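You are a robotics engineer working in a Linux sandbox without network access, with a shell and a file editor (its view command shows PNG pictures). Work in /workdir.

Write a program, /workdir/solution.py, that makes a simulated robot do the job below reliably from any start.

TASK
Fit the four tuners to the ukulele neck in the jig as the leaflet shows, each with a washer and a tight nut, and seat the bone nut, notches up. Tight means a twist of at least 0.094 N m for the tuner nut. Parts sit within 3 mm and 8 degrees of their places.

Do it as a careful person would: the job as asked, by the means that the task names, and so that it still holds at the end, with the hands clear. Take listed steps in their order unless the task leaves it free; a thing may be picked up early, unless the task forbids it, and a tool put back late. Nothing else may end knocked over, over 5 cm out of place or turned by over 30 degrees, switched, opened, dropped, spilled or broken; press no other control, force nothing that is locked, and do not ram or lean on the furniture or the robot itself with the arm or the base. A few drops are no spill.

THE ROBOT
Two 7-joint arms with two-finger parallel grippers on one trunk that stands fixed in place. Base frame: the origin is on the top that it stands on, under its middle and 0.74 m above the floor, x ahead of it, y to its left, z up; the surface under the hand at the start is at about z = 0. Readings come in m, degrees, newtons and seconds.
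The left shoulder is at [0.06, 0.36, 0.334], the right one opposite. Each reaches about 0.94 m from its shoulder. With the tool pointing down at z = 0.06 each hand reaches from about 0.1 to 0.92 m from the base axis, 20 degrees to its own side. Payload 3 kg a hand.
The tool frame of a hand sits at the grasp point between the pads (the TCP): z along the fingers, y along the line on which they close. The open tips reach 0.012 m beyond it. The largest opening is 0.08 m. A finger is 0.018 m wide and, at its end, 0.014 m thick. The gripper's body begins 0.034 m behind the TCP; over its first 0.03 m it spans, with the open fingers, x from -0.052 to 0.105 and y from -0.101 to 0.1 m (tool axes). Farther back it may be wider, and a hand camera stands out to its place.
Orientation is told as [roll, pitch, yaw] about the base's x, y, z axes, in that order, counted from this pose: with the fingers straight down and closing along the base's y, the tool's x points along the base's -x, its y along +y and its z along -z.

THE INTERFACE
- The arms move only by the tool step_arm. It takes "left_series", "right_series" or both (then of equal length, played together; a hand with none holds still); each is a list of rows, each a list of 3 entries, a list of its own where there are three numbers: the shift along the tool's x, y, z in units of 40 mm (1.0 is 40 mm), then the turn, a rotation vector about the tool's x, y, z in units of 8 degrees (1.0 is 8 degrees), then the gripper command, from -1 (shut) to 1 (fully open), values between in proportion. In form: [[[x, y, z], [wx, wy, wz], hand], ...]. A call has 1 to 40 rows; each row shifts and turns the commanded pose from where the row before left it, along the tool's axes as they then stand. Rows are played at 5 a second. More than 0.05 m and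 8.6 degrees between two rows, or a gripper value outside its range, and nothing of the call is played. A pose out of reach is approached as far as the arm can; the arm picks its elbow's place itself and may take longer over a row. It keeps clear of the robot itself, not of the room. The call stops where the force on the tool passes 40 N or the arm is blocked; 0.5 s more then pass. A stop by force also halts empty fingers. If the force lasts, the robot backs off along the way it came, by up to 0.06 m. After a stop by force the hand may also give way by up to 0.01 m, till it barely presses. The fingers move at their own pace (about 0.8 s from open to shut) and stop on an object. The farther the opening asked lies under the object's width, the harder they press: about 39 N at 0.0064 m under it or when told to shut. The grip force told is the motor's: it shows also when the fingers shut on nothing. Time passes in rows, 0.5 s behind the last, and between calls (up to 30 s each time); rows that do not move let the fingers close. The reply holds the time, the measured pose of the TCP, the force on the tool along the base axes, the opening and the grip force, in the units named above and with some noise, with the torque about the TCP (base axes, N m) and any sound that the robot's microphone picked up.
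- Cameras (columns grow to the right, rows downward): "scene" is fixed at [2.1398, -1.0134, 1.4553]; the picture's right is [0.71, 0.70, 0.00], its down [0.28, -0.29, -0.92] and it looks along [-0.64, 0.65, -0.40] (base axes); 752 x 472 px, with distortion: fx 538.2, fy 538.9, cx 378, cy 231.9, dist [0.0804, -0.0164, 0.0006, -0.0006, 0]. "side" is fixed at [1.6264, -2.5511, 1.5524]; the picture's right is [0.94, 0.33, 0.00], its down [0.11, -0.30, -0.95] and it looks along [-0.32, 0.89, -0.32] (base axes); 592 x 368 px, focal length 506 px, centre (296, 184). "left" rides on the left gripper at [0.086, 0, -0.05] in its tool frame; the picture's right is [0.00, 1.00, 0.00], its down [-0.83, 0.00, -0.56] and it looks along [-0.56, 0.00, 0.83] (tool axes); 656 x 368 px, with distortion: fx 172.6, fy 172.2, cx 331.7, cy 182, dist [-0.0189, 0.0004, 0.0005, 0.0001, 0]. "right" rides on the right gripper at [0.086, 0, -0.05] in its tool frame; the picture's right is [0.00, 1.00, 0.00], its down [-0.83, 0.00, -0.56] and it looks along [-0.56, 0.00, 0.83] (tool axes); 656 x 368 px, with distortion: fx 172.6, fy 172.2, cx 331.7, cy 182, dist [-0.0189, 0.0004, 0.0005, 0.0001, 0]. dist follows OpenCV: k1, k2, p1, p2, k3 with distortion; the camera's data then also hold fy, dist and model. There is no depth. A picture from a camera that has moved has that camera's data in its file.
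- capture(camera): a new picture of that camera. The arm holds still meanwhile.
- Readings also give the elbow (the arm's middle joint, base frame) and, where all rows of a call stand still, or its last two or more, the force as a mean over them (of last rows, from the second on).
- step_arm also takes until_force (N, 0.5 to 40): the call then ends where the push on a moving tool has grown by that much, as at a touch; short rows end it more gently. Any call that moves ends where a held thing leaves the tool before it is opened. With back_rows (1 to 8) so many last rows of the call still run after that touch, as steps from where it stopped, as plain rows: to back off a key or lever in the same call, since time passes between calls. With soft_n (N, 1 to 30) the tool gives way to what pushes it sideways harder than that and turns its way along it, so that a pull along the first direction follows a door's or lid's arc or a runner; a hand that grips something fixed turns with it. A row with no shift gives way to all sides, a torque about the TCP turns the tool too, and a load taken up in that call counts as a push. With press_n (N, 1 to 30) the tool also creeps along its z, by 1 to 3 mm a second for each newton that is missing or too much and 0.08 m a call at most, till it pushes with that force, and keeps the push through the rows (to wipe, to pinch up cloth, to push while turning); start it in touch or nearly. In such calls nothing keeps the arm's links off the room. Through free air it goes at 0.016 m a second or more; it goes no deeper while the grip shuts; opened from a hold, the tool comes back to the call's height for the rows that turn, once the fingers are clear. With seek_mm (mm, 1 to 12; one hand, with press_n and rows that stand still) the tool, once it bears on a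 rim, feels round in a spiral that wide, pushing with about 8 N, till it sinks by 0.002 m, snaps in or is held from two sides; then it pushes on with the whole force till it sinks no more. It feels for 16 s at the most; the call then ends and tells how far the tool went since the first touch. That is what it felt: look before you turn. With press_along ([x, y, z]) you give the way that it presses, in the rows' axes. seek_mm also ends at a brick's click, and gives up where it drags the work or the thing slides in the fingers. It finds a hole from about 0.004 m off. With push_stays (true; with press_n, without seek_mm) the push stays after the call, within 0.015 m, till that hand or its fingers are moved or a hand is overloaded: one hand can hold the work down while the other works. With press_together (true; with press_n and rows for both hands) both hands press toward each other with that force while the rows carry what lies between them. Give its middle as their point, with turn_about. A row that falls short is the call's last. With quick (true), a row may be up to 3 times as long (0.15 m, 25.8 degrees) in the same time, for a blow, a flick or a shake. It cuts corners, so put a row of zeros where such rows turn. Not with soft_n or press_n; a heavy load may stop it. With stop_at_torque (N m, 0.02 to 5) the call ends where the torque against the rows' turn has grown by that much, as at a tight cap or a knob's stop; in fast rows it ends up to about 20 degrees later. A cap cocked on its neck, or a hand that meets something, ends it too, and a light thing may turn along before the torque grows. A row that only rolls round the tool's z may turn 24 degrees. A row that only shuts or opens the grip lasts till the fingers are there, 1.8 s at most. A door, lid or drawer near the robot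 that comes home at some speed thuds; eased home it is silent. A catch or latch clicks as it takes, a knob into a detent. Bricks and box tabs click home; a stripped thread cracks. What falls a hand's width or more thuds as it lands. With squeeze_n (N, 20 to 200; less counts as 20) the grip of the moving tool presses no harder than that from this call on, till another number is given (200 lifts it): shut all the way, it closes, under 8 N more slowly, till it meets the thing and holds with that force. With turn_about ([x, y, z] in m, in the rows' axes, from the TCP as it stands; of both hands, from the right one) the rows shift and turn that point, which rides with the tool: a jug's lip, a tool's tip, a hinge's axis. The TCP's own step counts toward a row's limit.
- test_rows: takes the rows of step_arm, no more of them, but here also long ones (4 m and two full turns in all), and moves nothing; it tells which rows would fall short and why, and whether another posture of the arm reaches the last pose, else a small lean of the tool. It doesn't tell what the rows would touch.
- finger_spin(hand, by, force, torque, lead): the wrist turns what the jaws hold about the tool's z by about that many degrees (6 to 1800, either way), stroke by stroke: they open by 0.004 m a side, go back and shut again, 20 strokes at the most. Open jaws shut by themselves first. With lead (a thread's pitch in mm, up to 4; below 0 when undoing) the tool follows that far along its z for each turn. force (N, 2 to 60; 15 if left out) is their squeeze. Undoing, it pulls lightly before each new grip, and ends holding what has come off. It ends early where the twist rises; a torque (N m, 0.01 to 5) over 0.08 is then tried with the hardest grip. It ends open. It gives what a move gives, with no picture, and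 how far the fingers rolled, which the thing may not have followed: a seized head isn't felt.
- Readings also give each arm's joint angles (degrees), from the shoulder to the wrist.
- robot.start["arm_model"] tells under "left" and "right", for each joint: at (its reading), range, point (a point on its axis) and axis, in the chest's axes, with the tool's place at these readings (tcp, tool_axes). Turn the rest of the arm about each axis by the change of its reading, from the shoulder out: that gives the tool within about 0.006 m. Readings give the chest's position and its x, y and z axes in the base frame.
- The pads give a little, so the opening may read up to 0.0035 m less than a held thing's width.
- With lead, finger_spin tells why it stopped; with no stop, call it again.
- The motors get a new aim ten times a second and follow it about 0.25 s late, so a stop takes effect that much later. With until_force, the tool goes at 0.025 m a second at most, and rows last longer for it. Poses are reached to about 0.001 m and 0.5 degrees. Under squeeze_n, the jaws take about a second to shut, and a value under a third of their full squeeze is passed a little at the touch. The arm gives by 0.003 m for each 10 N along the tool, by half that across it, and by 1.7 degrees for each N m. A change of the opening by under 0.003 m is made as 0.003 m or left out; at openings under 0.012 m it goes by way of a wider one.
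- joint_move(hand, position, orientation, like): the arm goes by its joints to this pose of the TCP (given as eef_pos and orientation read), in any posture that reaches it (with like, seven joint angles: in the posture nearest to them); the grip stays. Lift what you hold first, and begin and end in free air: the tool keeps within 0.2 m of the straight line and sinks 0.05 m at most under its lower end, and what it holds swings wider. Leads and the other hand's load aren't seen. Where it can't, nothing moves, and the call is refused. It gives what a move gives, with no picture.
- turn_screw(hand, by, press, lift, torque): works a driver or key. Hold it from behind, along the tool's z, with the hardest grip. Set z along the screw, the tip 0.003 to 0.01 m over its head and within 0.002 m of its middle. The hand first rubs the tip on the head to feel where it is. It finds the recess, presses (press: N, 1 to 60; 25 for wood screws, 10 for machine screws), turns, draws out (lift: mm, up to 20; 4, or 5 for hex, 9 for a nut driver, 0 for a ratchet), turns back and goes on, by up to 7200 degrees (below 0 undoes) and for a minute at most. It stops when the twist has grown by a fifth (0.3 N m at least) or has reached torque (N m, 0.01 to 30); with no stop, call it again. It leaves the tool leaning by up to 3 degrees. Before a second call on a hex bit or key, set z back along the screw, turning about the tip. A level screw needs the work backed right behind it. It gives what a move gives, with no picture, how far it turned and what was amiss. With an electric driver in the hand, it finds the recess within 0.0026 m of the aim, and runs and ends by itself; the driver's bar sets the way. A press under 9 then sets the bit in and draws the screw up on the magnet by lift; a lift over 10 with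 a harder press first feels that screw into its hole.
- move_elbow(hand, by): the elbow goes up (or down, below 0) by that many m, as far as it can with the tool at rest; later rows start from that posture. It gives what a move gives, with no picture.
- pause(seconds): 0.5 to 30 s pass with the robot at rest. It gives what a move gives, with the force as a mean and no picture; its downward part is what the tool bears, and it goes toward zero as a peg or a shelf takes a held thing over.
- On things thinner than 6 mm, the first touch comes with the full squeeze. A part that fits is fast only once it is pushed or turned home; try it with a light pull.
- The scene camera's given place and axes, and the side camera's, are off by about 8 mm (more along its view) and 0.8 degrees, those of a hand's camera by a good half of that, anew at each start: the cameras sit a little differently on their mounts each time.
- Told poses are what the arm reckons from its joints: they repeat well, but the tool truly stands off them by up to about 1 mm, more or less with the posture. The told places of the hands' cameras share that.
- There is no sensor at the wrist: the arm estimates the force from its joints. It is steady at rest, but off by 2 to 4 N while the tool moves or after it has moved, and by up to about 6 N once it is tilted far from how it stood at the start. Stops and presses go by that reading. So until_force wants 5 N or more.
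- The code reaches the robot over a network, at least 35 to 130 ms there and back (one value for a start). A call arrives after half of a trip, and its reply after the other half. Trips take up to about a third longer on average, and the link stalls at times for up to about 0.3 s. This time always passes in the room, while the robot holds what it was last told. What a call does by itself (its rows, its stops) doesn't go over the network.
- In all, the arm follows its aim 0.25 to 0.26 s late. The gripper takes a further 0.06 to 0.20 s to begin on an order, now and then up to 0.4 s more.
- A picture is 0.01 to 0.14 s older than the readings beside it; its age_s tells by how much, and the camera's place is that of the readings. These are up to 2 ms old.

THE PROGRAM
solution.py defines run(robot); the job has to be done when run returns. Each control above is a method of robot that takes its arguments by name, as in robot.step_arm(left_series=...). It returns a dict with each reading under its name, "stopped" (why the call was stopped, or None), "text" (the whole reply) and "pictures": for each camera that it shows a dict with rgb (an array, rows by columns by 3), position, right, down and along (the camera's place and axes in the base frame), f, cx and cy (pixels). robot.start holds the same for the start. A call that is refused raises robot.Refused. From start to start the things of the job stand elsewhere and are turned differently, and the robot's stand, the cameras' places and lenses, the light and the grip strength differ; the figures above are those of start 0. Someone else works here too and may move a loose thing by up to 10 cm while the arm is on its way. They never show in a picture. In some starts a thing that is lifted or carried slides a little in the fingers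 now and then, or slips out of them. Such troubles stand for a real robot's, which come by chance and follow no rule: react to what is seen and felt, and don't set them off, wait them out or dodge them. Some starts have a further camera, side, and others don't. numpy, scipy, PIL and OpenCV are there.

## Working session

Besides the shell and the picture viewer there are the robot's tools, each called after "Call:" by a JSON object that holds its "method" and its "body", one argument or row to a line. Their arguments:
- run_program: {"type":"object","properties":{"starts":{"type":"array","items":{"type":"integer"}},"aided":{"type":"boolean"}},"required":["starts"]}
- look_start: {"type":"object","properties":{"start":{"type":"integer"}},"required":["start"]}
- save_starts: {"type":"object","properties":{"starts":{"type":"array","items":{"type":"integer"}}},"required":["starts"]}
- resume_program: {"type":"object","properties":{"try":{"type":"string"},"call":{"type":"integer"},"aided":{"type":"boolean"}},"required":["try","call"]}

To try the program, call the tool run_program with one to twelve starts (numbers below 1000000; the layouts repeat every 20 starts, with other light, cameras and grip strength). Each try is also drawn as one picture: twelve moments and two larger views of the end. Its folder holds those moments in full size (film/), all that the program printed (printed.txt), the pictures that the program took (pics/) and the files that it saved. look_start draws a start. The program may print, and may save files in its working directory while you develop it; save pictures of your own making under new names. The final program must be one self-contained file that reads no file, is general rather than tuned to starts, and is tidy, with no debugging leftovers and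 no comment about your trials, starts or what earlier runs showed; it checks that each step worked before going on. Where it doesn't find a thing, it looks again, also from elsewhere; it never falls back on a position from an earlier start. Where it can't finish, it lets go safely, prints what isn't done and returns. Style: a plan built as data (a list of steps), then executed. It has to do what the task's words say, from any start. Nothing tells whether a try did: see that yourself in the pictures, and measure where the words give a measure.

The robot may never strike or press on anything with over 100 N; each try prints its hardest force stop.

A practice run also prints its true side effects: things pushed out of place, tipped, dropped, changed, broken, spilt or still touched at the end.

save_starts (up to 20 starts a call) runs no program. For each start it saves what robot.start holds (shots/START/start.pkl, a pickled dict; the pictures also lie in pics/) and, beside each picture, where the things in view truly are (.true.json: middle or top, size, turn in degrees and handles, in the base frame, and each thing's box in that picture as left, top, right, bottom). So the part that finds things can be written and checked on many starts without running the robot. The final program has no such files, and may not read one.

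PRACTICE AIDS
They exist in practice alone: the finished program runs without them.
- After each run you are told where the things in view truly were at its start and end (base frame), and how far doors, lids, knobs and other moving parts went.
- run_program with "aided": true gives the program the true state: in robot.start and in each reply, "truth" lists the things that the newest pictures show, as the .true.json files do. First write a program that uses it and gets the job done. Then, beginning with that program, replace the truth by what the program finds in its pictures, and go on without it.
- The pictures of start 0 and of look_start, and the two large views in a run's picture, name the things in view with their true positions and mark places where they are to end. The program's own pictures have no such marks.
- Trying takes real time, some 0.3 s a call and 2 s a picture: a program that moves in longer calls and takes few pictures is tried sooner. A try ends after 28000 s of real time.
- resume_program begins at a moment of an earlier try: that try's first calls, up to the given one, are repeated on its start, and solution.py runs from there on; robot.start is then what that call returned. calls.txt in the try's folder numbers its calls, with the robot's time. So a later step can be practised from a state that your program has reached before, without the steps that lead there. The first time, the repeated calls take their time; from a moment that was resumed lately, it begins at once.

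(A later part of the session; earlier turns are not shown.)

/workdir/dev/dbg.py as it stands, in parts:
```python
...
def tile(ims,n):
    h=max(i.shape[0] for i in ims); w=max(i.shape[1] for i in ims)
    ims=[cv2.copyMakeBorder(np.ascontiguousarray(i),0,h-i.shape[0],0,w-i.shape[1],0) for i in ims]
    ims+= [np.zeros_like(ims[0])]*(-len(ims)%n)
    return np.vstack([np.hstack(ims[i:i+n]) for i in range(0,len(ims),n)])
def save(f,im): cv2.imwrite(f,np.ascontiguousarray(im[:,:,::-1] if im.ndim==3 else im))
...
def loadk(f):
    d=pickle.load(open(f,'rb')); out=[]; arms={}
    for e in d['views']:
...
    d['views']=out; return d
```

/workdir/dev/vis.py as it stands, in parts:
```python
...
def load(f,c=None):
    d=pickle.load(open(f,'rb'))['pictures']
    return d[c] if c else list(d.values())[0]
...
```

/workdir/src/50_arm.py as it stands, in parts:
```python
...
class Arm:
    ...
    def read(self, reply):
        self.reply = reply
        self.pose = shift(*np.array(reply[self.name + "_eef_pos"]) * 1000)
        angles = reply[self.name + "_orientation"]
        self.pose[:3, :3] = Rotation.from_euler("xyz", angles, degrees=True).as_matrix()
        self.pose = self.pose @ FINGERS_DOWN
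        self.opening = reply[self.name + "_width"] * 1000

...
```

```bash
cd /workdir && cat src/00* src/10_geometry.py src/20_shapes.py
```

```text
"""Fit four tuners, washers, nuts and the bone nut to a ukulele neck in its jig.

Lengths are millimetres, angles are degrees and poses are 4x4 matrices in the base
frame. Parts are found by fitting their edges to pictures of the hand cameras.
"""
import itertools
from dataclasses import dataclass
from functools import cached_property, lru_cache

import cv2
import numpy as np
from scipy.spatial.transform import Rotation


class Trouble(Exception):
    """A step did not work."""


# ---------------------------------------------------------------- geometry

X, Y, Z = np.eye(3)
FINGERS_DOWN = np.diag([-1.0, 1.0, -1.0, 1.0])


def shift(x=0.0, y=0.0, z=0.0):
    pose = np.eye(4)
    pose[:3, 3] = x, y, z
    return pose


def turn(axis, degrees=1.0):
    """Rotation by the vector axis * degrees."""
    pose = np.eye(4)
    pose[:3, :3] = cv2.Rodrigues(np.radians(np.asarray(axis, float) * degrees))[0]
    return pose


def turn_vector(pose):
    return Rotation.from_matrix(pose[:3, :3]).as_rotvec(degrees=True)


def inverse(pose):
    return np.linalg.inv(pose)


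def apply(pose, points):
    return np.asarray(points, float) @ pose[:3, :3].T + pose[:3, 3]


def about(point, motion):
    """The motion, carried out about a point instead of the origin."""
    return shift(*point) @ motion @ shift(*-np.asarray(point, float))


def blend(start, end, share):
    pose = start @ turn(turn_vector(inverse(start) @ end), share)
    pose[:3, 3] = start[:3, 3] + share * (end[:3, 3] - start[:3, 3])
    return pose


def gap(first, second):
    """Distance and angle between two poses."""
    between = inverse(first) @ second
    return np.linalg.norm(between[:3, 3]), np.linalg.norm(turn_vector(between))


def unit(vectors):
    vectors = np.asarray(vectors, float)
    return vectors / (np.linalg.norm(vectors, axis=-1, keepdims=True) + 1e-12)


def wrap(degrees):
    return (degrees + 180) % 360 - 180


def bearing(vector):
    return np.degrees(np.arctan2(vector[1], vector[0]))


def level(degrees):
    """The horizontal unit vector with this bearing."""
    return turn(Z, degrees)[:3, 0]


def tilt(pose):
    """Angle between the pose's z and the vertical."""
    return np.degrees(np.arccos(np.clip(pose[2, 2], -1, 1)))


def tool_down(point, yaw):
    """Tool pose with the fingers straight down; the camera trails behind the yaw."""
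    return shift(*point) @ turn(Z, yaw) @ FINGERS_DOWN


def tool_yaw(pose):
    return bearing(pose[:3, 1]) - 90


def raised(pose, height):
    return shift(0, 0, height) @ pose


def between(poses, stride, swing):
    """Poses along the straight lines from the first pose through the others."""
    for start, end in zip(poses, poses[1:]):
        distance, angle = gap(start, end)
        count = int(max(1, np.ceil(distance / stride), np.ceil(angle / swing)))
        yield from (blend(start, end, (i + 1) / count) for i in range(count))


# ---------------------------------------------------------------- shapes

class Solid:
    """A convex body between two outlines with equally many corners."""

    def __init__(self, bottom, top, smooth=False, rims=(1.0, 1.0), sides=1.0):
        bottom, top = np.asarray(bottom, float), np.asarray(top, float)
        count = len(bottom)
        self.corners = np.vstack([bottom, top])
        walls = np.cross(np.roll(bottom, -1, 0) - bottom, top - bottom)
        caps = [np.cross(rim[1] - rim[0], rim[2] - rim[1]) for rim in (bottom, top)]
        normals = unit(np.vstack([walls, caps]))
        anchors = np.vstack([bottom, bottom[:1], top[:1]])
        outward = np.sign(((anchors - self.corners.mean(0)) * normals).sum(1))
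        self.normals = normals * outward[:, None]
        self.offsets = (anchors * self.normals).sum(1)
        self.edges = []  # start, end, the two faces' normals, outline only, weight
        for i in range(count):
            wall, before = self.normals[i], self.normals[i - 1]
            self.edges.append((bottom[i], top[i], wall, before, smooth, sides))
            for rim, cap, weight in zip((bottom, top), self.normals[count:], rims):
                self.edges.append((rim[i], rim[(i + 1) % count], wall, cap, False, weight))


def ring(radius, z, count=20, x=0.0, y=0.0):
    angles = np.arange(count) * 2 * np.pi / count
    return np.c_[x + radius * np.cos(angles), y + radius * np.sin(angles), np.full(count, z)]


def outline(corners, z):
    return np.c_[corners, np.full(len(corners), z)]


def rectangle(xs, ys):
    return [(xs[0], ys[0]), (xs[1], ys[0]), (xs[1], ys[1]), (xs[0], ys[1])]


def mirrored(half):
    """A closed outline from its half at positive x."""
    return list(half) + [(-x, y) for x, y in half[::-1] if x]


def prism(corners, zs, **options):
    return Solid(outline(corners, zs[0]), outline(corners, zs[1]), **options)


def box(xs, ys, zs, **options):
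    return prism(rectangle(xs, ys), zs, **options)


def cone(radii, zs, frame=np.eye(4), **options):
    ends = [apply(frame, ring(radius, z)) for radius, z in zip(radii, zs)]
    return Solid(*ends, smooth=True, **options)


def marks(points, facing=Z, closed=True, weight=1.0):
    """Edges drawn on a face."""
    points = np.asarray(points, float)
    pairs = zip(points, np.roll(points, -1, 0)) if closed else zip(points, points[1:])
    return [(start, end, facing, facing, False, weight) for start, end in pairs]


class Shape:
    """Solids and marks, sampled along their edges."""

    def __init__(self, solids, drawn=(), spacing=1.5):
        self.solids = solids
        self.corners = np.vstack([solid.corners for solid in solids])
        self.centre = (self.corners.min(0) + self.corners.max(0)) / 2
        self.half = self.corners.max(0) - self.centre
        self.normals = np.vstack([solid.normals for solid in solids])
        self.offsets = np.concatenate([solid.offsets for solid in solids])
        self.first_face = np.cumsum([0] + [len(solid.offsets) for solid in solids[:-1]])
        samples = []
        for start, end, *rest in [edge for solid in solids for edge in solid.edges] + list(drawn):
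            count = max(1, round(np.linalg.norm(end - start) / spacing))
            samples += [(start + (end - start) * (i + 0.5) / count, unit(end - start), *rest)
                        for i in range(count)]
        columns = [np.array(column) for column in zip(*samples)]
        self.skeleton = np.vstack([columns[0], self.corners])
        (self.points, self.tangents, self.face_a, self.face_b, self.outline_only,
         self.weights) = (column[columns[-1] > 0] for column in columns)

    def distance(self, points):
        """Distance of points from the body, below zero inside it."""
        heights = points @ self.normals.T - self.offsets
        return np.maximum.reduceat(heights, self.first_face, axis=1).min(1)

    def hides(self, points, eye, margin):
        """Whether the body, grown by a margin, stands between the eye and each point."""
        heights = points @ self.normals.T - self.offsets - margin
        rates = (eye - points) @ self.normals.T
        crossing = -heights / np.where(np.abs(rates) < 1e-9, 1e-9, rates)
        enter = np.maximum.reduceat(np.where(rates < 0, crossing, 0), self.first_face, axis=1)
        leave = np.minimum.reduceat(np.where(rates < 0, 1, crossing), self.first_face, axis=1)
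        return (np.maximum(enter, 0) < np.minimum(leave, 1)).any(1)

    def in_sight(self, eye):
        """Which edge samples show from an eye in the shape's frame."""
        sight = eye - self.points
        front_a, front_b = (sight * self.face_a).sum(1) > 0, (sight * self.face_b).sum(1) > 0
        seen = np.flatnonzero(np.where(self.outline_only, front_a ^ front_b, front_a | front_b))
        return seen[~self.hides(self.points[seen], eye, -0.4)]


class Thing:
    """A shape at the pose where it is believed to be."""

    def __init__(self, shape, pose, kind=None):
        self.shape, self.kind, self.fitted = shape, kind, False
        self.put(pose)

    def put(self, pose):
        corners = apply(pose, self.shape.corners)
        self.pose, self.low, self.high = pose, corners.min(0), corners.max(0)

    @property
    def centre(self):
        return apply(self.pose, self.shape.centre)

    def clearance(self, other, enough=12.0):
        """The gap to another thing, below zero where they overlap."""
        least = max((self.low - other.high).max(), (other.low - self.high).max())
        if least > enough:
            return least
        least, between_them = enough, inverse(other.pose) @ self.pose
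        for body, points in ((other.shape, apply(between_them, self.shape.skeleton)),
                             (self.shape, apply(inverse(between_them), other.shape.skeleton))):
            near = (np.abs(points - body.centre) < body.half + enough).all(1)
            if near.any():
                least = min(least, body.distance(points[near]).min())
        return least


# ---------------------------------------------------------------- the parts
# The jig's frame lies on the bench under its middle, with the neck's head towards -y.
# The neck's frame is the jig's when it is seated; the others' z is up when they are fitted.

MAT_TOP, PLATE_TOP, BLOCK_TOP, POCKET_FLOOR = 10.0, 22.0, 56.0, 48.0
HEAD_BOTTOM, HEAD_TOP, SLOT_FLOOR, FRETBOARD_TOP = 60.0, 72.0, 73.0, 79.0
POSTS = [(19.0, -173.0), (19.0, -127.0), (-19.0, -173.0), (-19.0, -127.0)]
PEGS = [(0.0, 258.0), (0.0, 304.0), (-46.0, 258.0), (-46.0, 304.0)]
PEG_SHOULDER, REST_TOP = 18.0, 48.0
SLOT_Y = -88.0
BUSH_TOP, POST_TOP = 32.0, 43.0
WASHER_HEIGHT, NUT_HEIGHT, BONE_HEIGHT = 1.6, 6.5, 10.0
FINGERTIP = 12.4


def tuner_shape(side, spacing=1.5):
    """A tuner with its shaft along x, offset to the left (side 1) or right (side -1)."""
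    knob = [(23, -6.5), (25, -9), (33, -9), (36.6, -5.5), (36.6, 5.5), (33, 9), (25, 9), (23, 6.5)]
    return Shape([
        box((-9.6, 9.6), (-9.6, 9.6), (0, 11.3), rims=(0.4, 1), sides=0.5),
        cone((3.85, 3.85), (11.3, BUSH_TOP), rims=(0, 0)),
        cone((3, 2.2), (BUSH_TOP, 37.3), rims=(0, 0)),
        cone((2.2, 3), (37.3, 42.2), rims=(0, 1)),
        cone((2.1, 2.1), (9.6, 23), shift(0, 5 * side, 6) @ turn(Y, 90), rims=(0, 0)),
        prism(np.add(knob, (0, 5 * side)), (3.2, 8.8), smooth=True)], spacing=spacing)


def jig_shape():
    drawn = []
    for x, y in POSTS:
        out = np.sign(x)
        rim = [(15.5, 1.5), (10.3, 1.5), (10.3, -10.3), (-10.3, -10.3), (-10.3, 10.3), (10.3, 10.3)]
        drawn += marks([(x + out * u, y + v, BLOCK_TOP) for u, v in rim], closed=False, weight=2)
    solids = [box((-60, 60), (-210, 210), (MAT_TOP, PLATE_TOP), rims=(0, 0.2), sides=0),
              box((-34.5, 34.5), (-198, -102), (PLATE_TOP, BLOCK_TOP), rims=(0, 0.7), sides=0)]
    solids += [box(xs, (144, 184), (PLATE_TOP, 32), rims=(0, 0), sides=0)
               for xs in ((27, 37), (-37, -27))]
    return Shape(solids, drawn, spacing=2.5)


def neck_shape(spacing=2.5):
    def half_width(y):
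        return 17.8 + 5.7 * (y + 85) / 295.5

    head = [(22.5, -206.5), (32.8, -196), (32.8, -110), (18, -94)]
    frets = -85 + 432 * (1 - 2 ** (-np.arange(20) / 12))
    drawn = marks(outline(head[::-1] + [(0, -201)] + [(-x, y) for x, y in head], HEAD_TOP), closed=False)
    for x, y in POSTS:
        drawn += marks(ring(4.25, HEAD_TOP, 16, x, y), weight=2)
    for fret in (5, 7, 10, 12, 15):
        drawn += marks(ring(2.6, FRETBOARD_TOP, 8, 0, frets[fret - 1:fret + 1].mean()))
    for y in np.r_[frets[1:] - 1, frets[1:] + 1]:
        drawn += marks([(side * (half_width(y) - 2), y, FRETBOARD_TOP + 0.3) for side in (-1, 1)],
                       closed=False, weight=0.3)
    unseen = dict(rims=(0, 0), sides=0)
    return Shape([
        prism(mirrored(head), (HEAD_BOTTOM, HEAD_TOP), **unseen),
        box((-18, 18), (-94, -91), (HEAD_BOTTOM, 76), rims=(0, 1), sides=0),
        prism(mirrored([(17.8, -85), (23.5, 210.5)]), (73, FRETBOARD_TOP), rims=(0, 1), sides=0),
        Solid(outline(mirrored([(10, -94), (13, 178)]), 58),
              outline(mirrored([(17.8, -94), (22.8, 178)]), 73), **unseen),
        Solid(outline(rectangle((-13, 13), (152, 178)), PLATE_TOP),
              outline(rectangle((-20, 20), (145, 178)), 66), **unseen)], drawn, spacing)


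def ring_part(solid, hole, height):
    return Shape([solid], marks(ring(hole, height)) + marks(ring(hole, 0), -Z), spacing=1.2)


def bone_shape():
    notches = []
    for y in (-13.9, -13.1, -4.9, -4.1, 4.1, 4.9, 13.1, 13.9):
        notches += marks([(-2, y, BONE_HEIGHT), (2, y, BONE_HEIGHT)], closed=False, weight=0.5)
    return Shape([box((-2.5, 2.5), (-18, 18), (0, BONE_HEIGHT))], notches, spacing=1.2)


def mat_shape():
    """The mat with its pegs and the neck's rest; its frame is that of an unmoved jig."""
    return Shape([box((-90, 230), (-360, 360), (0, MAT_TOP), rims=(0, 1), sides=0),
                  box((140, 190), (-175, -125), (MAT_TOP, REST_TOP), rims=(0, 1), sides=0)]
                 + [prism(ring(5.5, 0, 8, x, y)[:, :2], (MAT_TOP, PEG_SHOULDER), rims=(0, 0), sides=0)
                    for x, y in PEGS], spacing=5)


@lru_cache
def finger_shape(opening):
    """The fingers at this opening, in the tool's frame."""
    solids = []
    for side in (-1, 1):
        def section(inner, outer, half, z):
            return outline(rectangle((-half, half), side * (opening / 2 + np.array([inner, outer]))), z)
        solids += [Solid(section(0, 14, 9, FINGERTIP), section(0, 14, 9, -6)),
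                   Solid(section(7, 15, 10, -6), section(11, 26, 12, -21)),
                   Solid(section(11, 26, 12, -21), section(11, 26, 12, -36))]
    return Shape(solids, spacing=3)


HAND = Shape([box((-34, 34), (-104, 104), (-125, -32)), box((-55, 109), (-22, 22), (-100, -39)),
              prism(ring(60, 0, 8)[:, :2], (-290, -125))], spacing=6)
FOREARM = Shape([prism(ring(80, 0, 8)[:, :2], (-60, 250))], spacing=15)
LEAFLET = Shape([Solid(outline(rectangle((-96.5, 96.5), (-210, 210)), 0),
                       outline(rectangle((-3, 3), (-210, 210)), 265))], spacing=8)
MAT = mat_shape()
TUNERS = {side: tuner_shape(side) for side in (1, -1)}
JIG = jig_shape()
NECK = neck_shape()
WASHER = ring_part(cone((8.5, 8.5), (0, WASHER_HEIGHT), rims=(0.3, 1), sides=0), 4.15, WASHER_HEIGHT)
NUT = ring_part(Solid(ring(7.6, 0, 6), ring(7.6, NUT_HEIGHT, 6), sides=0.4), 3.9, NUT_HEIGHT)
BONE = bone_shape()

cat: 'src/00*': No such file or directory
```

```bash
cd /workdir && cat src/30_vision.py
```

```text
# ---------------------------------------------------------------- pictures and edge fitting

class View:
    """A picture of a hand camera."""

    def __init__(self, picture, arm):
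        self.rgb = picture["rgb"]
        self.arm, self.tool = arm, arm.pose
        self.fingers = finger_shape(round(arm.opening))
        self.focal = np.array([picture["f"], picture.get("fy", picture["f"])])
        self.middle = np.array([picture["cx"], picture["cy"]])
        self.lens = np.array(picture.get("dist", np.zeros(5)), float)

    @property
    def camera(self):
        return self.tool @ self.arm.mount

    @property
    def eye(self):
        return self.camera[:3, 3]

    @cached_property
    def shades(self):
        """Logarithmic colours, in which an edge is as strong in shadow as in light."""
        return np.log(self.rgb.astype(np.float32) + 25)

    @cached_property
    def directions(self):
        """Edge direction as a doubled-angle vector whose length saturates with contrast."""
        smooth = cv2.GaussianBlur(self.shades, (0, 0), 0.6)
        du, dv = (cv2.Sobel(smooth, -1, *order, scale=1 / 8) for order in ((1, 0), (0, 1)))
        field = np.dstack([(du * du - dv * dv).sum(2), 2 * (du * dv).sum(2)])
        return field / ((du * du + dv * dv).sum(2, keepdims=True) + 0.07 ** 2)

    def project(self, points):
        local = apply(inverse(self.camera), points)
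        depth = np.maximum(local[..., 2], 1.0)
        u, v = local[..., 0] / depth, local[..., 1] / depth
        k1, k2, p1, p2, k3 = self.lens
        r2 = np.minimum(u * u + v * v, 9)
        radial = 1 + r2 * (k1 + r2 * (k2 + r2 * k3))
        return self.middle + self.focal * np.stack([u * radial + 2 * p1 * u * v + p2 * (r2 + 2 * u * u),
                                                    v * radial + p1 * (r2 + 2 * v * v) + 2 * p2 * u * v], -1)

    def slopes(self, points):
        """Pixels moved per millimetre along each base axis."""
        here = self.project(points)
        return np.stack([(self.project(points + 0.1 * axis) - here) * 10 for axis in np.eye(3)], -1)

    def sample(self, image, pixels):
        pixels = pixels.astype(np.float32)
        return cv2.remap(image, pixels[..., 0], pixels[..., 1], cv2.INTER_LINEAR,
                         borderMode=cv2.BORDER_REPLICATE)

    def shows(self, points, hidden_by=()):
        """Whether points lie in the picture and are covered by neither the hand nor other things."""
        pixels = self.project(points)
        local, eye = apply(inverse(self.tool), points), apply(inverse(self.tool), self.eye)
        seen = ((pixels > 3) & (pixels < np.array(self.rgb.shape[1::-1]) - 4)).all(1)
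        seen &= local[:, 2] - eye[2] > 0.26 * np.abs(eye[0] - local[:, 0])
        seen &= ~self.fingers.hides(local, eye, 0.5)
        for thing in hidden_by:
            frame = inverse(thing.pose)
            seen &= ~thing.shape.hides(apply(frame, points), apply(frame, self.eye), -0.3)
        return seen

    def edges(self, shape, pose, hidden_by=()):
        """The shape's visible edge samples: points, pixels, normals, slopes across, weights."""
        seen = shape.in_sight(apply(inverse(pose), self.eye))
        seen = seen[self.shows(apply(pose, shape.points[seen]), hidden_by)]
        points = apply(pose, shape.points[seen])
        slopes = self.slopes(points)
        along = np.einsum("nij,nj->ni", slopes, shape.tangents[seen] @ pose[:3, :3].T)
        normals = unit(along[:, ::-1] * (-1, 1))
        weights = shape.weights[seen] * np.minimum(1, np.linalg.norm(along, axis=1))
        return points, self.project(points), normals, np.einsum("ni,nij->nj", normals, slopes), weights

    def nearest_edges(self, pixels, normals, reach):
        """Offset along each normal to the likeliest edge, and how distinct that edge is."""
        if not len(pixels):
            return np.zeros(0), np.zeros(0)
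        half = int(5 * max(1, reach)) + 1
        steps = np.arange(-half, half + 1) / 2
        lines = pixels[:, None] + steps[:, None] * normals[:, None]
        along = normals[:, None, ::-1] * (-1, 1)
        profile = sum(self.sample(self.shades, lines + k * along) for k in (-1, 0, 1)) / 3
        contrast, steps = np.linalg.norm(profile[:, 2:] - profile[:, :-2], axis=2), steps[1:-1]
        rows = np.arange(len(pixels))
        best = (contrast * np.exp(-0.5 * (steps / (1.5 * reach)) ** 2)).argmax(1)
        for _ in range(2):
            around = np.clip(best[:, None] + (-1, 0, 1), 0, len(steps) - 1)
            best = around[rows, contrast[rows[:, None], around].argmax(1)]
        peak = contrast[rows, best]
        crest = np.maximum(contrast - 0.5 * peak[:, None], 0) * (np.abs(steps - steps[best, None]) <= 1.5)
        return crest @ steps / (crest.sum(1) + 1e-9), peak ** 2 / (peak ** 2 + 0.08 ** 2)


def doubled(normals):
    u, v = normals[..., 0], normals[..., 1]
    return np.stack([u * u - v * v, 2 * u * v], -1)


def match(shape, pose, views, hidden_by=()):
    """How well the pictures show the shape's edges at this pose, from about 0 to 1."""
    total, weight = 0.0, 3.0
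    for view in views:
        _, pixels, normals, _, weights = view.edges(shape, pose, hidden_by)
        if len(pixels):
            found = view.sample(view.directions, pixels[None])[0]
            total += (found * doubled(normals)).sum(1) @ weights
            weight += weights.sum()
    return total / weight


def robust_step(rows, offsets, weights, reach, slack, so_far):
    """Least squares that discounts stray edges and keeps within the slack of the first guess."""
    rows, step = rows * slack, np.zeros(len(slack))
    prior = so_far / np.maximum(slack, 1e-9)
    for _ in range(5):
        trust = 4 * weights / (1 + ((offsets - rows @ step) / (0.7 * reach)) ** 2) ** 2
        step = np.linalg.solve(rows.T @ (trust[:, None] * rows) + np.eye(len(slack)),
                               rows.T @ (trust * offsets) - prior)
    return step * slack


def motion_rows(frame, points, slopes):
    """Pixels moved by shifts along and turns about a frame's axes."""
    local = slopes @ frame[:3, :3]
    return np.c_[local, np.radians(np.cross(apply(inverse(frame), points), local))]


def small_motion(step):
    return shift(*step[:3]) @ turn(step[3:])


COARSE, FINE = (4, 3, 2, 1.5, 1, 1, 0.7, 0.7), (1.5, 1, 1, 0.7, 0.7)
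FREE, FLAT, SLIDING = (2, 2, 2, 5, 5, 5), (2, 2, 0, 0, 0, 5), (1, 1, 0, 0, 0, 0)


def fit(shape, pose, views, slack=FREE, reaches=FINE, hidden_by=(), pivot=None):
    """Refine a pose; slack is its doubt along and about the shape's axes."""
    slack, so_far = np.array(slack, float), np.zeros(6)
    pivot = shape.centre if pivot is None else pivot
    for reach in reaches:
        terms = []
        for view in views:
            points, pixels, normals, slopes, weights = view.edges(shape, pose, hidden_by)
            offsets, distinct = view.nearest_edges(pixels, normals, reach)
            terms.append((motion_rows(pose @ shift(*pivot), points, slopes), offsets, weights * distinct))
        step = robust_step(*map(np.concatenate, zip(*terms)), reach, slack, so_far)
        pose, so_far = pose @ about(pivot, small_motion(step)), so_far + step
    return pose


def fit_mount(arm, jig, views, reaches, hidden_by=()):
    """Refine the camera's place on the hand together with the jig's place on the bench."""
    slack, so_far = np.array([5, 5, 5, 0.6, 0.6, 0.6, 5, 5, 0, 0, 0, 1]), np.zeros(12)
    for reach in reaches:
        terms = []
        for view in views:
            points, pixels, normals, slopes, weights = view.edges(JIG, jig, hidden_by)
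            offsets, distinct = view.nearest_edges(pixels, normals, reach)
            rows = np.c_[-motion_rows(view.camera, points, slopes), motion_rows(jig, points, slopes)]
            terms.append((rows, offsets, weights * distinct))
        step = robust_step(*map(np.concatenate, zip(*terms)), reach, slack, so_far)
        arm.mount = arm.mount @ small_motion(step[:6])
        jig, so_far = jig @ small_motion(step[6:]), so_far + step
    return jig
```

```bash
cd /workdir && cat src/50_arm.py src/60_bench.py
```

```text
# ---------------------------------------------------------------- an arm

class Arm:
    """One arm, its gripper and its camera."""

    def __init__(self, robot, name):
        self.robot, self.name = robot, name
        self.side = 1 if name == "left" else -1
        self.shoulder = np.add(robot.start["arm_model"][name]["point"][0], robot.start["chest position"]) * 1000
        self.read(robot.start)
        self.aim, self.aim_doubt, self.asked_opening = self.pose, 0.3, self.opening
        self.load, self.hold = None, np.eye(4)  # what it carries, and where in the tool's frame
        picture = robot.start["pictures"][name]
        camera = shift(*np.array(picture["position"]) * 1000)
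        axes = np.stack([picture["right"], picture["down"], picture["along"]], 1)
        camera[:3, :3] = Rotation.from_matrix(axes).as_matrix()
        self.mount = inverse(self.pose) @ camera

    def read(self, reply):
        self.reply = reply
        self.pose = shift(*np.array(reply[self.name + "_eef_pos"]) * 1000)
        angles = reply[self.name + "_orientation"]
        self.pose[:3, :3] = Rotation.from_euler("xyz", angles, degrees=True).as_matrix()
        self.pose = self.pose @ FINGERS_DOWN
        self.opening = reply[self.name + "_width"] * 1000

    def row(self, motion=np.eye(4)):
        return [(motion[:3, 3] / 40).tolist(), (turn_vector(motion) / 8).tolist(),
                float(np.clip(self.asked_opening / 40 - 1, -1, 1))]

    def rows_through(self, poses, stride, swing):
        way = [self.aim, *between([self.aim, *poses], stride, swing)]
        return [self.row(inverse(start) @ end) for start, end in zip(way, way[1:])]

    def play(self, rows, **options):
        """Play rows; tells whether all of them were played."""
        for first in range(0, len(rows), 40):
            self.read(self.robot.step_arm(**{self.name + "_series": rows[first:first + 40]}, **options))
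            if self.reply["stopped"] or any("out of reach" in key for key in self.reply):
                return False
        return True

    def move(self, *poses, stride=35.0, swing=8.0, **options):
        """Go through the poses in straight lines; tells whether nothing stopped the move."""
        whole = self.play(self.rows_through(poses, stride, swing) + [self.row()] * 2, **options)
        self.aim = poses[-1]
        distance, angle = gap(self.aim, self.pose)
        if not whole or distance > 6 or angle > 3:
            self.forget_aim()
            return False
        if distance < 1.5:  # readings scatter about the commanded pose, so they are averaged
            self.aim_doubt += 0.03
            share = self.aim_doubt / (self.aim_doubt + 1)
            self.aim, self.aim_doubt = blend(self.aim, self.pose, share), share
        return True

    def forget_aim(self):
        self.aim, self.aim_doubt = self.pose, 1.0

    def can_follow(self, poses):
        rows = self.rows_through(poses, 400, 45)[:40]
        return not any("fall short" in key for key in self.robot.test_rows(**{self.name + "_series": rows}))

    def grip(self, opening):
        self.asked_opening = opening
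        self.play([self.row()])

    def look(self):
        return View(self.robot.capture(camera=self.name)["pictures"][self.name], self)

    def viewpoint(self, eye, yaw, pitch=0.0):
        """The tool pose that has the camera at the eye; pitch turns its view downward."""
        return shift(*eye) @ turn(Z, yaw) @ turn(Y, pitch) @ FINGERS_DOWN @ shift(*-self.mount[:3, 3])

    def wrist(self, pose):
        """Where the forearm ends at a tool pose, and the angle of the last joint there."""
        inward = apply(inverse(pose), self.shoulder + 100 * Z) * (1, 1, 0)
        return apply(pose, 88 * unit(inward) - 207 * Z), wrap(self.side * bearing(inward) + 45) - 45

    def reaches(self, pose, spare=10.0):
        """Whether the elbow and the last joint, with degrees to spare, allow a tool pose."""
        wrist, roll = self.wrist(pose)
        return 195 < np.linalg.norm(wrist - self.shoulder) < 690 and abs(roll + 45) < 164 - spare

    def forearm(self, pose):
        """The forearm at a tool pose, with the elbow up."""
        wrist = self.wrist(pose)[0]
        span = np.linalg.norm(self.shoulder - wrist)
        rise = np.arccos(np.clip((span ** 2 + 393 ** 2 - 327 ** 2) / (2 * span * 393), -1, 1))
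        slope = np.degrees(np.arcsin((self.shoulder - wrist)[2] / span) + rise)
        return Thing(FOREARM, shift(*wrist) @ turn(Z, bearing(self.shoulder - wrist)) @ turn(Y, 90 - slope))

    def sweep(self, start, end):
        """Poses from start to end that turn the hand the way that the last joint allows."""
        about_this = (self.side * (self.wrist(end)[1] - self.wrist(start)[1])
                      + wrap(bearing(end[:3, 3] - self.shoulder) - bearing(start[:3, 3] - self.shoulder)))
        whole = about_this + wrap(tool_yaw(end) - tool_yaw(start) - about_this)
        unturned = about(end[:3, 3], turn(Z, -whole)) @ end
        count = int(max(1, np.ceil(abs(whole) / 24)))
        way = [blend(start, unturned, (i + 1) / count) for i in range(count)]
        return [about(pose[:3, 3], turn(Z, whole * (i + 1) / count)) @ pose for i, pose in enumerate(way)]


# ---------------------------------------------------------------- the bench: free ways and looks

class Bench:
    """What stands where, and moving the arms among it."""

    def __init__(self, robot):
        self.robot = robot
        self.left, self.right = Arm(robot, "left"), Arm(robot, "right")
        self.things = []

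    def other(self, arm):
        return self.right if arm is self.left else self.left

    def clearance(self, moving, ignore=()):
        """The least gap between some things and the table or what stands on it."""
        return min([part.low[2] for part in moving]
                   + [part.clearance(thing) for part in moving for thing in self.things if thing not in ignore])

    def room(self, arm, pose, opening=None, load=None, ignore=()):
        """The least gap around an arm at a tool pose; load is a shape and its place in the hand."""
        opening = max(arm.opening, arm.asked_opening) if opening is None else opening
        moving = [Thing(finger_shape(round(opening)), pose), Thing(HAND, pose), arm.forearm(pose)]
        if load is None and arm.load:
            load = arm.load.shape, arm.hold
        if load:
            moving.append(Thing(load[0], pose @ load[1]))
        return min(self.clearance(moving, ignore), moving[1].clearance(Thing(HAND, self.other(arm).pose)))

    def ways(self, arm, start, end):
        """Candidate ways, from the straight one to those that rise and keep away from the robot."""
        yield arm.sweep(start, end)
        for outward, height in itertools.product((0, 60, 130), (50, 90, 125, 165, 210)):
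            above = [raised(pose, max(0, height - pose[2, 3])) for pose in (start, end)]
            first, last = (shift(outward if pose[0, 3] < 450 else 0) @ pose for pose in above)
            yield [first, first] + arm.sweep(first, last) + [last, end]
            if outward:
                yield [above[0], first] + arm.sweep(first, last) + [last, above[1], above[1], end]

    def route(self, arm, end, spare=0.0):
        """The first way to a pose that is free and within reach."""
        start = arm.aim
        tight = [(pose[:3, 3], self.room(arm, pose) - 1) for pose in (start, end)]

        def free(pose):
            needed = min([9.0] + [room + 0.2 * np.linalg.norm(pose[:3, 3] - place) for place, room in tight])
            leaving = np.linalg.norm(pose[:3, 3] - start[:3, 3]) < 40
            return (leaving or arm.reaches(pose, spare)) and self.room(arm, pose) >= needed

        for way in self.ways(arm, start, end):
            poses = list(between([start] + way, 12, 7))
            if all(map(free, poses[::4])) and all(map(free, poses)) and arm.can_follow(way):
                return way
        return None

    def travel(self, arm, end, spare=0.0):
        way = self.route(arm, end, spare)
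        if way is None:
            raise Trouble(f"no free way for the {arm.name} arm")
        self.follow(arm, way)

    def follow(self, arm, way):
        if not arm.move(*way):
            raise Trouble(f"the {arm.name} arm was stopped on its way")

    def park(self, arm):
        place = (480, 520 * arm.side, 260)
        if np.linalg.norm(arm.aim[:3, 3] - place) > 20:
            self.travel(arm, tool_down(place, -45 * arm.side))

    def looks(self, arm, target, offsets, height=120, yaw=None):
        """Pictures of a point from camera places (behind, aside) of it, at the yaw that is free."""
        yaw = tool_yaw(arm.aim) if yaw is None else yaw
        options = itertools.product((0, 20, 35), (0, 35, 70), np.arange(-165, 181, 15))
        for pitch, higher, swing in sorted(options, key=lambda o: 5 * o[0] + 3 * o[1] + abs(o[2])):
            poses = [arm.viewpoint(target + (height + higher + 1.2 * pitch) * Z - behind * level(yaw + swing)
                                   + aside * level(yaw + swing + 90), yaw + swing, pitch)
                     for behind, aside in offsets]
            if all(arm.reaches(pose, 20) and self.room(arm, pose) > 9 for pose in poses):
                way = self.route(arm, poses[0])
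                if way:
                    self.follow(arm, way)
                    views = [arm.look()]
                    for pose in poses[1:]:
                        self.travel(arm, pose)
                        views.append(arm.look())
                    return views
        raise Trouble("no free place to look from")
```

```bash
cd /workdir && cat dev/collect.py dev/dbg.py dev/lib.py dev/truth.py
```

```text
def cen(t): return np.array(t['centre'])*1000
BLOB=Shape([box((-25,25),(-25,25),(0,55))],spacing=5)
def run(robot):
    B=Bench(robot); L,R=B.left,B.right; D={}; truth={}
    def note(T):
        for t in T: truth[(t['name'],tuple(np.round(t['centre'],3)))]=t
    note(robot.start['truth'])
    look0=Arm.look
    def look(self):
        r=self.robot.capture(camera=self.name); note(r['truth']); return View(r['pictures'][self.name],self)
    Arm.look=look
    m0={a.name:a.mount for a in (L,R)}
    B.park(L); B.travel(R,tool_down((560,-40,290),180)); over=[R.look()]
    B.travel(R,tool_down((480,-40,290),180)); over.append(R.look())
    get=lambda n:[t for t in truth.values() if n in t['name']]
    jig=shift(*cen(get('jig')[0])[:2]); t=get('leaflet')[0]; n=get('ukulele neck')[0]
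    B.things=[Thing(MAT,jig),Thing(JIG,jig),Thing(LEAFLET,shift(*cen(t)[:2])@turn(Z,t['yaw']-90)),Thing(Shape([box((-35,35),(-210,210),(0,cen(n)[2]+45))],spacing=5),shift(*cen(n)[:2])@turn(Z,n['yaw']-90))]
    B.things+=[Thing(BLOB,shift(*cen(t)[:2])) for t in get('ukulele tuner')]
    keep('over',over,m0=m0)
    for A in (R,L):
        V=[]
        for yaw,y,h in ((0,-150,100),(-90*A.side,-150,100),(-180*A.side,-150,100),(-180*A.side,20,170),(0,60,170)):
            V+=B.looks(A,apply(jig,(0,y,56)),[(30,0)],h,yaw)
        j=fit_mount(A,jig,V,(10,8,6,4,3,2,1.5,1,1,.7,.7)); keep('cal_'+A.name,V,jig=j)
        if A is R:
            V=[]
            for y in (110,-110): V+=B.looks(A,cen(n)*(1,1,0)+(0,y,65),[(40,50),(40,-50)],140,90)
            keep('neck',V)
        V=[]
        for x,y in ((0,260),(0,420),(160,420),(160,260)): V+=B.looks(A,apply(jig,(x,y*A.side,10)),[(50,0)],190,-60*A.side)
        keep('survey_'+A.name,V); V=[]; which=[]
        for t in (get('ukulele tuner') if A is R else get(' nut')+get('washer')[:1]):
            try: V+=B.looks(A,cen(t)*(1,1,0)+(0,0,10),[(20,55),(85,0),(20,-55)],120 if A is R else 105); which.append(t)
            except Trouble as e: print(e,t['centre'])
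        keep('close_'+A.name,V,which=which); B.park(A)
    pickle.dump(list(truth.values()),open('truth.pkl','wb'))

# ---- development only
import pickle, time as _time
np.set_printoptions(precision=2, suppress=True, linewidth=160)
def desc(T): return f"{T[:3,3].round(2)} yaw {bearing(T[:3,0]):.1f} tilt {tilt(T):.1f}"
def keep(name, views, **extra):
    pickle.dump(dict(views=[dict(rgb=v.rgb,tool=v.tool,focal=v.focal,middle=v.middle,lens=v.lens,opening=2*abs(v.fingers.solids[0].corners[0,1]),mount=v.arm.mount,name=v.arm.name) for v in views],**extra),open(name+'.pkl','wb'))
def crop(v, items, centre, w=48, k=4, h=None):
    h=h or w; u0,v0=np.round(v.project(np.array(centre,float))).astype(int); u0=int(np.clip(u0,0,655)); v0=int(np.clip(v0,0,367))
    im=cv2.copyMakeBorder(v.rgb,400,400,400,400,0)[v0+400-h:v0+400+h,u0+400-w:u0+400+w]
    im=cv2.resize(im,None,fx=k,fy=k,interpolation=cv2.INTER_CUBIC)
    for n,it in enumerate(items):
        for q in (v.edges(*it)[1]-[u0-w,v0-h]+.5)*k-.5:
            cv2.circle(im,tuple(np.round(q*16).astype(int)),14,[(255,0,255),(0,255,255),(255,255,0)][n%3],-1,cv2.LINE_AA,4)
    return im[::-1,::-1]
def tile(ims,n):
    h=max(i.shape[0] for i in ims); w=max(i.shape[1] for i in ims)
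    ims=[cv2.copyMakeBorder(np.ascontiguousarray(i),0,h-i.shape[0],0,w-i.shape[1],0) for i in ims]
    ims+= [np.zeros_like(ims[0])]*(-len(ims)%n)
    return np.vstack([np.hstack(ims[i:i+n]) for i in range(0,len(ims),n)])
def save(f,im): cv2.imwrite(f,np.ascontiguousarray(im[:,:,::-1] if im.ndim==3 else im))
class FakeArm: pass
def loadk(f):
    d=pickle.load(open(f,'rb')); out=[]; arms={}
    for e in d['views']:
        a=arms.setdefault(e['name'],FakeArm()); a.mount=e['mount']; a.name=e['name']
        v=View.__new__(View); v.rgb=e['rgb']; v.arm=a; v.tool=e['tool']; v.focal=e['focal']; v.middle=e['middle']; v.lens=e['lens']; v.fingers=finger_shape(round(e['opening'])); out.append(v)
    d['views']=out; return d
import glob,json
for f in sorted(glob.glob('/workdir/src/*.py'))+['/workdir/dev/dbg.py']: exec(compile(open(f).read(),f,'exec'))
def pic(f,opening=80,mount=None):
    j=json.load(open(f+'.json')); j['rgb']=cv2.imread(f+'.png')[:,:,::-1].copy(); a=FakeArm(); a.opening=opening
    C=shift(*np.array(j['position'])*1000); C[:3,:3]=Rotation.from_matrix(np.stack([j['right'],j['down'],j['along']],1)).as_matrix()
    M=shift(86,0,-50); M[:3,:3]=Rotation.from_matrix(np.array([[0,1,0],[-.827,0,-.5625],[-.5625,0,.827]]).T).as_matrix()
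    a.pose=C@inverse(M); a.mount=M if mount is None else mount; return View(j,a)
def ortho(v,x0,x1,y0,y1,z,k=4,grid=10):
    xs=np.arange(x0,x1,1/k); ys=np.arange(y1,y0,-1/k); P=np.dstack([*np.meshgrid(xs,ys),np.full((len(ys),len(xs)),z)])
    im=v.sample(v.rgb,v.project(P)).copy()
    for x in range(int(np.ceil(x0/grid))*grid,int(x1),grid):
        for y in range(int(np.ceil(y0/grid))*grid,int(y1),grid): cv2.circle(im,(int((x-x0)*k),int((y1-y)*k)),2 if x%50==0 and y%50==0 else 1,(255,0,255) if x%50==0 and y%50==0 else (255,255,0),-1)
    return im
import json,glob,numpy as np
def things(s):
    out={}
    for f in glob.glob(f'/workdir/shots/{s}/**/*.true.json',recursive=True):
        j=json.load(open(f))
        for t in (j if isinstance(j,list) else j.get('things',j.get('truth'))):
            out[(t['name'],tuple(np.round(t['centre'],3)))]=t
    return list(out.values())
```

```bash
cd /workdir && ls runs/027_start8 runs/027_start8/* | head -60; ls shots/8 shots/8/*; python3 -c "
import json,glob
for f in glob.glob('/workdir/shots/8/**/*scene*.true.json',recursive=True):
    j=json.load(open(f)); 
    T=(j if isinstance(j,list) else j.get('things',j.get('truth')))
    for t in T[:6]: print(t)
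"
```

```text
runs/027_start8/cal_left.pkl
runs/027_start8/cal_right.pkl
runs/027_start8/calls.txt
runs/027_start8/close_left.pkl
runs/027_start8/close_right.pkl
runs/027_start8/film.png
runs/027_start8/neck.pkl
runs/027_start8/over.pkl
runs/027_start8/printed.txt
runs/027_start8/solution.py
runs/027_start8/survey_left.pkl
runs/027_start8/survey_right.pkl
runs/027_start8/truth.pkl

runs/027_start8:
cal_left.pkl
cal_right.pkl
calls.txt
close_left.pkl
close_right.pkl
film
film.png
neck.pkl
over.pkl
pics
printed.txt
solution.py
survey_left.pkl
survey_right.pkl
truth.pkl

runs/027_start8/film:
00_0s.png
01_16s.png
02_31s.png
03_44s.png
04_56s.png
05_69s.png
06_74s.png
07_90s.png
08_102s.png
09_115s.png
10_129s.png
11_142s.png

runs/027_start8/pics:
000_left.json
000_left.png
000_right.json
000_right.png
000_scene.json
000_scene.png
000_side.json
000_side.png
006_right.json
006_right.png
009_right.json
009_right.png
013_right.json
013_right.png
shots/8/start.pkl

shots/8:
pics
start.pkl

shots/8/pics:
000_left.json
000_left.png
000_left.true.json
000_right.json
000_right.png
000_right.true.json
000_scene.json
000_scene.png
000_scene.true.json
000_side.json
000_side.png
000_side.true.json
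{'name': 'ukulele tuner', 'centre': [0.243, -0.321, 0.012], 'size': [0.024, 0.046, 0.043], 'yaw': -129.0, 'tilt': 90, 'foot_top_z': [0.0, 0.024], 'box': [166, 386, 177, 396]}
{'name': 'ukulele tuner', 'centre': [0.404, -0.294, 0.032], 'size': [0.024, 0.046, 0.043], 'yaw': 75.0, 'tilt': 0, 'foot_top_z': [0.01, 0.053], 'box': [193, 392, 203, 408]}
{'name': 'ukulele tuner', 'centre': [0.51, -0.319, 0.032], 'size': [0.024, 0.046, 0.043], 'yaw': -32.0, 'tilt': 0, 'foot_top_z': [0.01, 0.053], 'box': [201, 410, 215, 423]}
{'name': 'ukulele tuner', 'centre': [0.402, -0.426, 0.022], 'size': [0.024, 0.046, 0.043], 'yaw': -51.0, 'tilt': 0, 'foot_top_z': [0.0, 0.043], 'box': [155, 414, 170, 427]}
{'name': 'ukulele neck', 'centre': [0.54, -0.038, 0.038], 'size': [0.417, 0.066, 0.057], 'yaw': 90.0, 'tilt': 0, 'foot_top_z': [0.01, 0.067], 'box': [226, 350, 323, 408]}
{'name': 'tuner nut', 'centre': [0.447, 0.249, 0.013], 'size': [0.013, 0.015, 0.006], 'yaw': -174.0, 'tilt': 0, 'foot_top_z': [0.01, 0.016]}
```

View /workdir/start0/pics/000_scene.png

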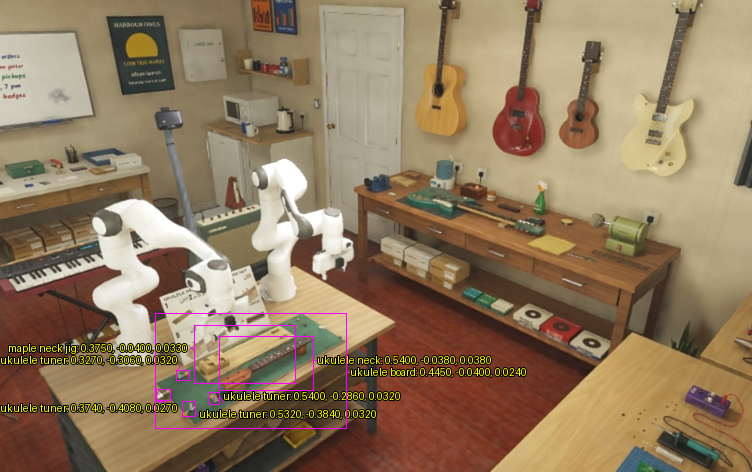

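```bash
cd /workdir && cat > /tmp/a.py <<'E'
exec(open('/workdir/dev/lib.py').read())
d='runs/027_start8/'
ims=[v.rgb for n in ('over','neck') for v in loadk(d+n+'.pkl')['views']]
save('v/a.png',tile(ims,2))
ims=[v.rgb for n in ('survey_right','survey_left') for v in loadk(d+n+'.pkl')['views']]
save('v/b.png',tile(ims,2))
E
python3 /tmp/a.py
```

```text
(no output)
```

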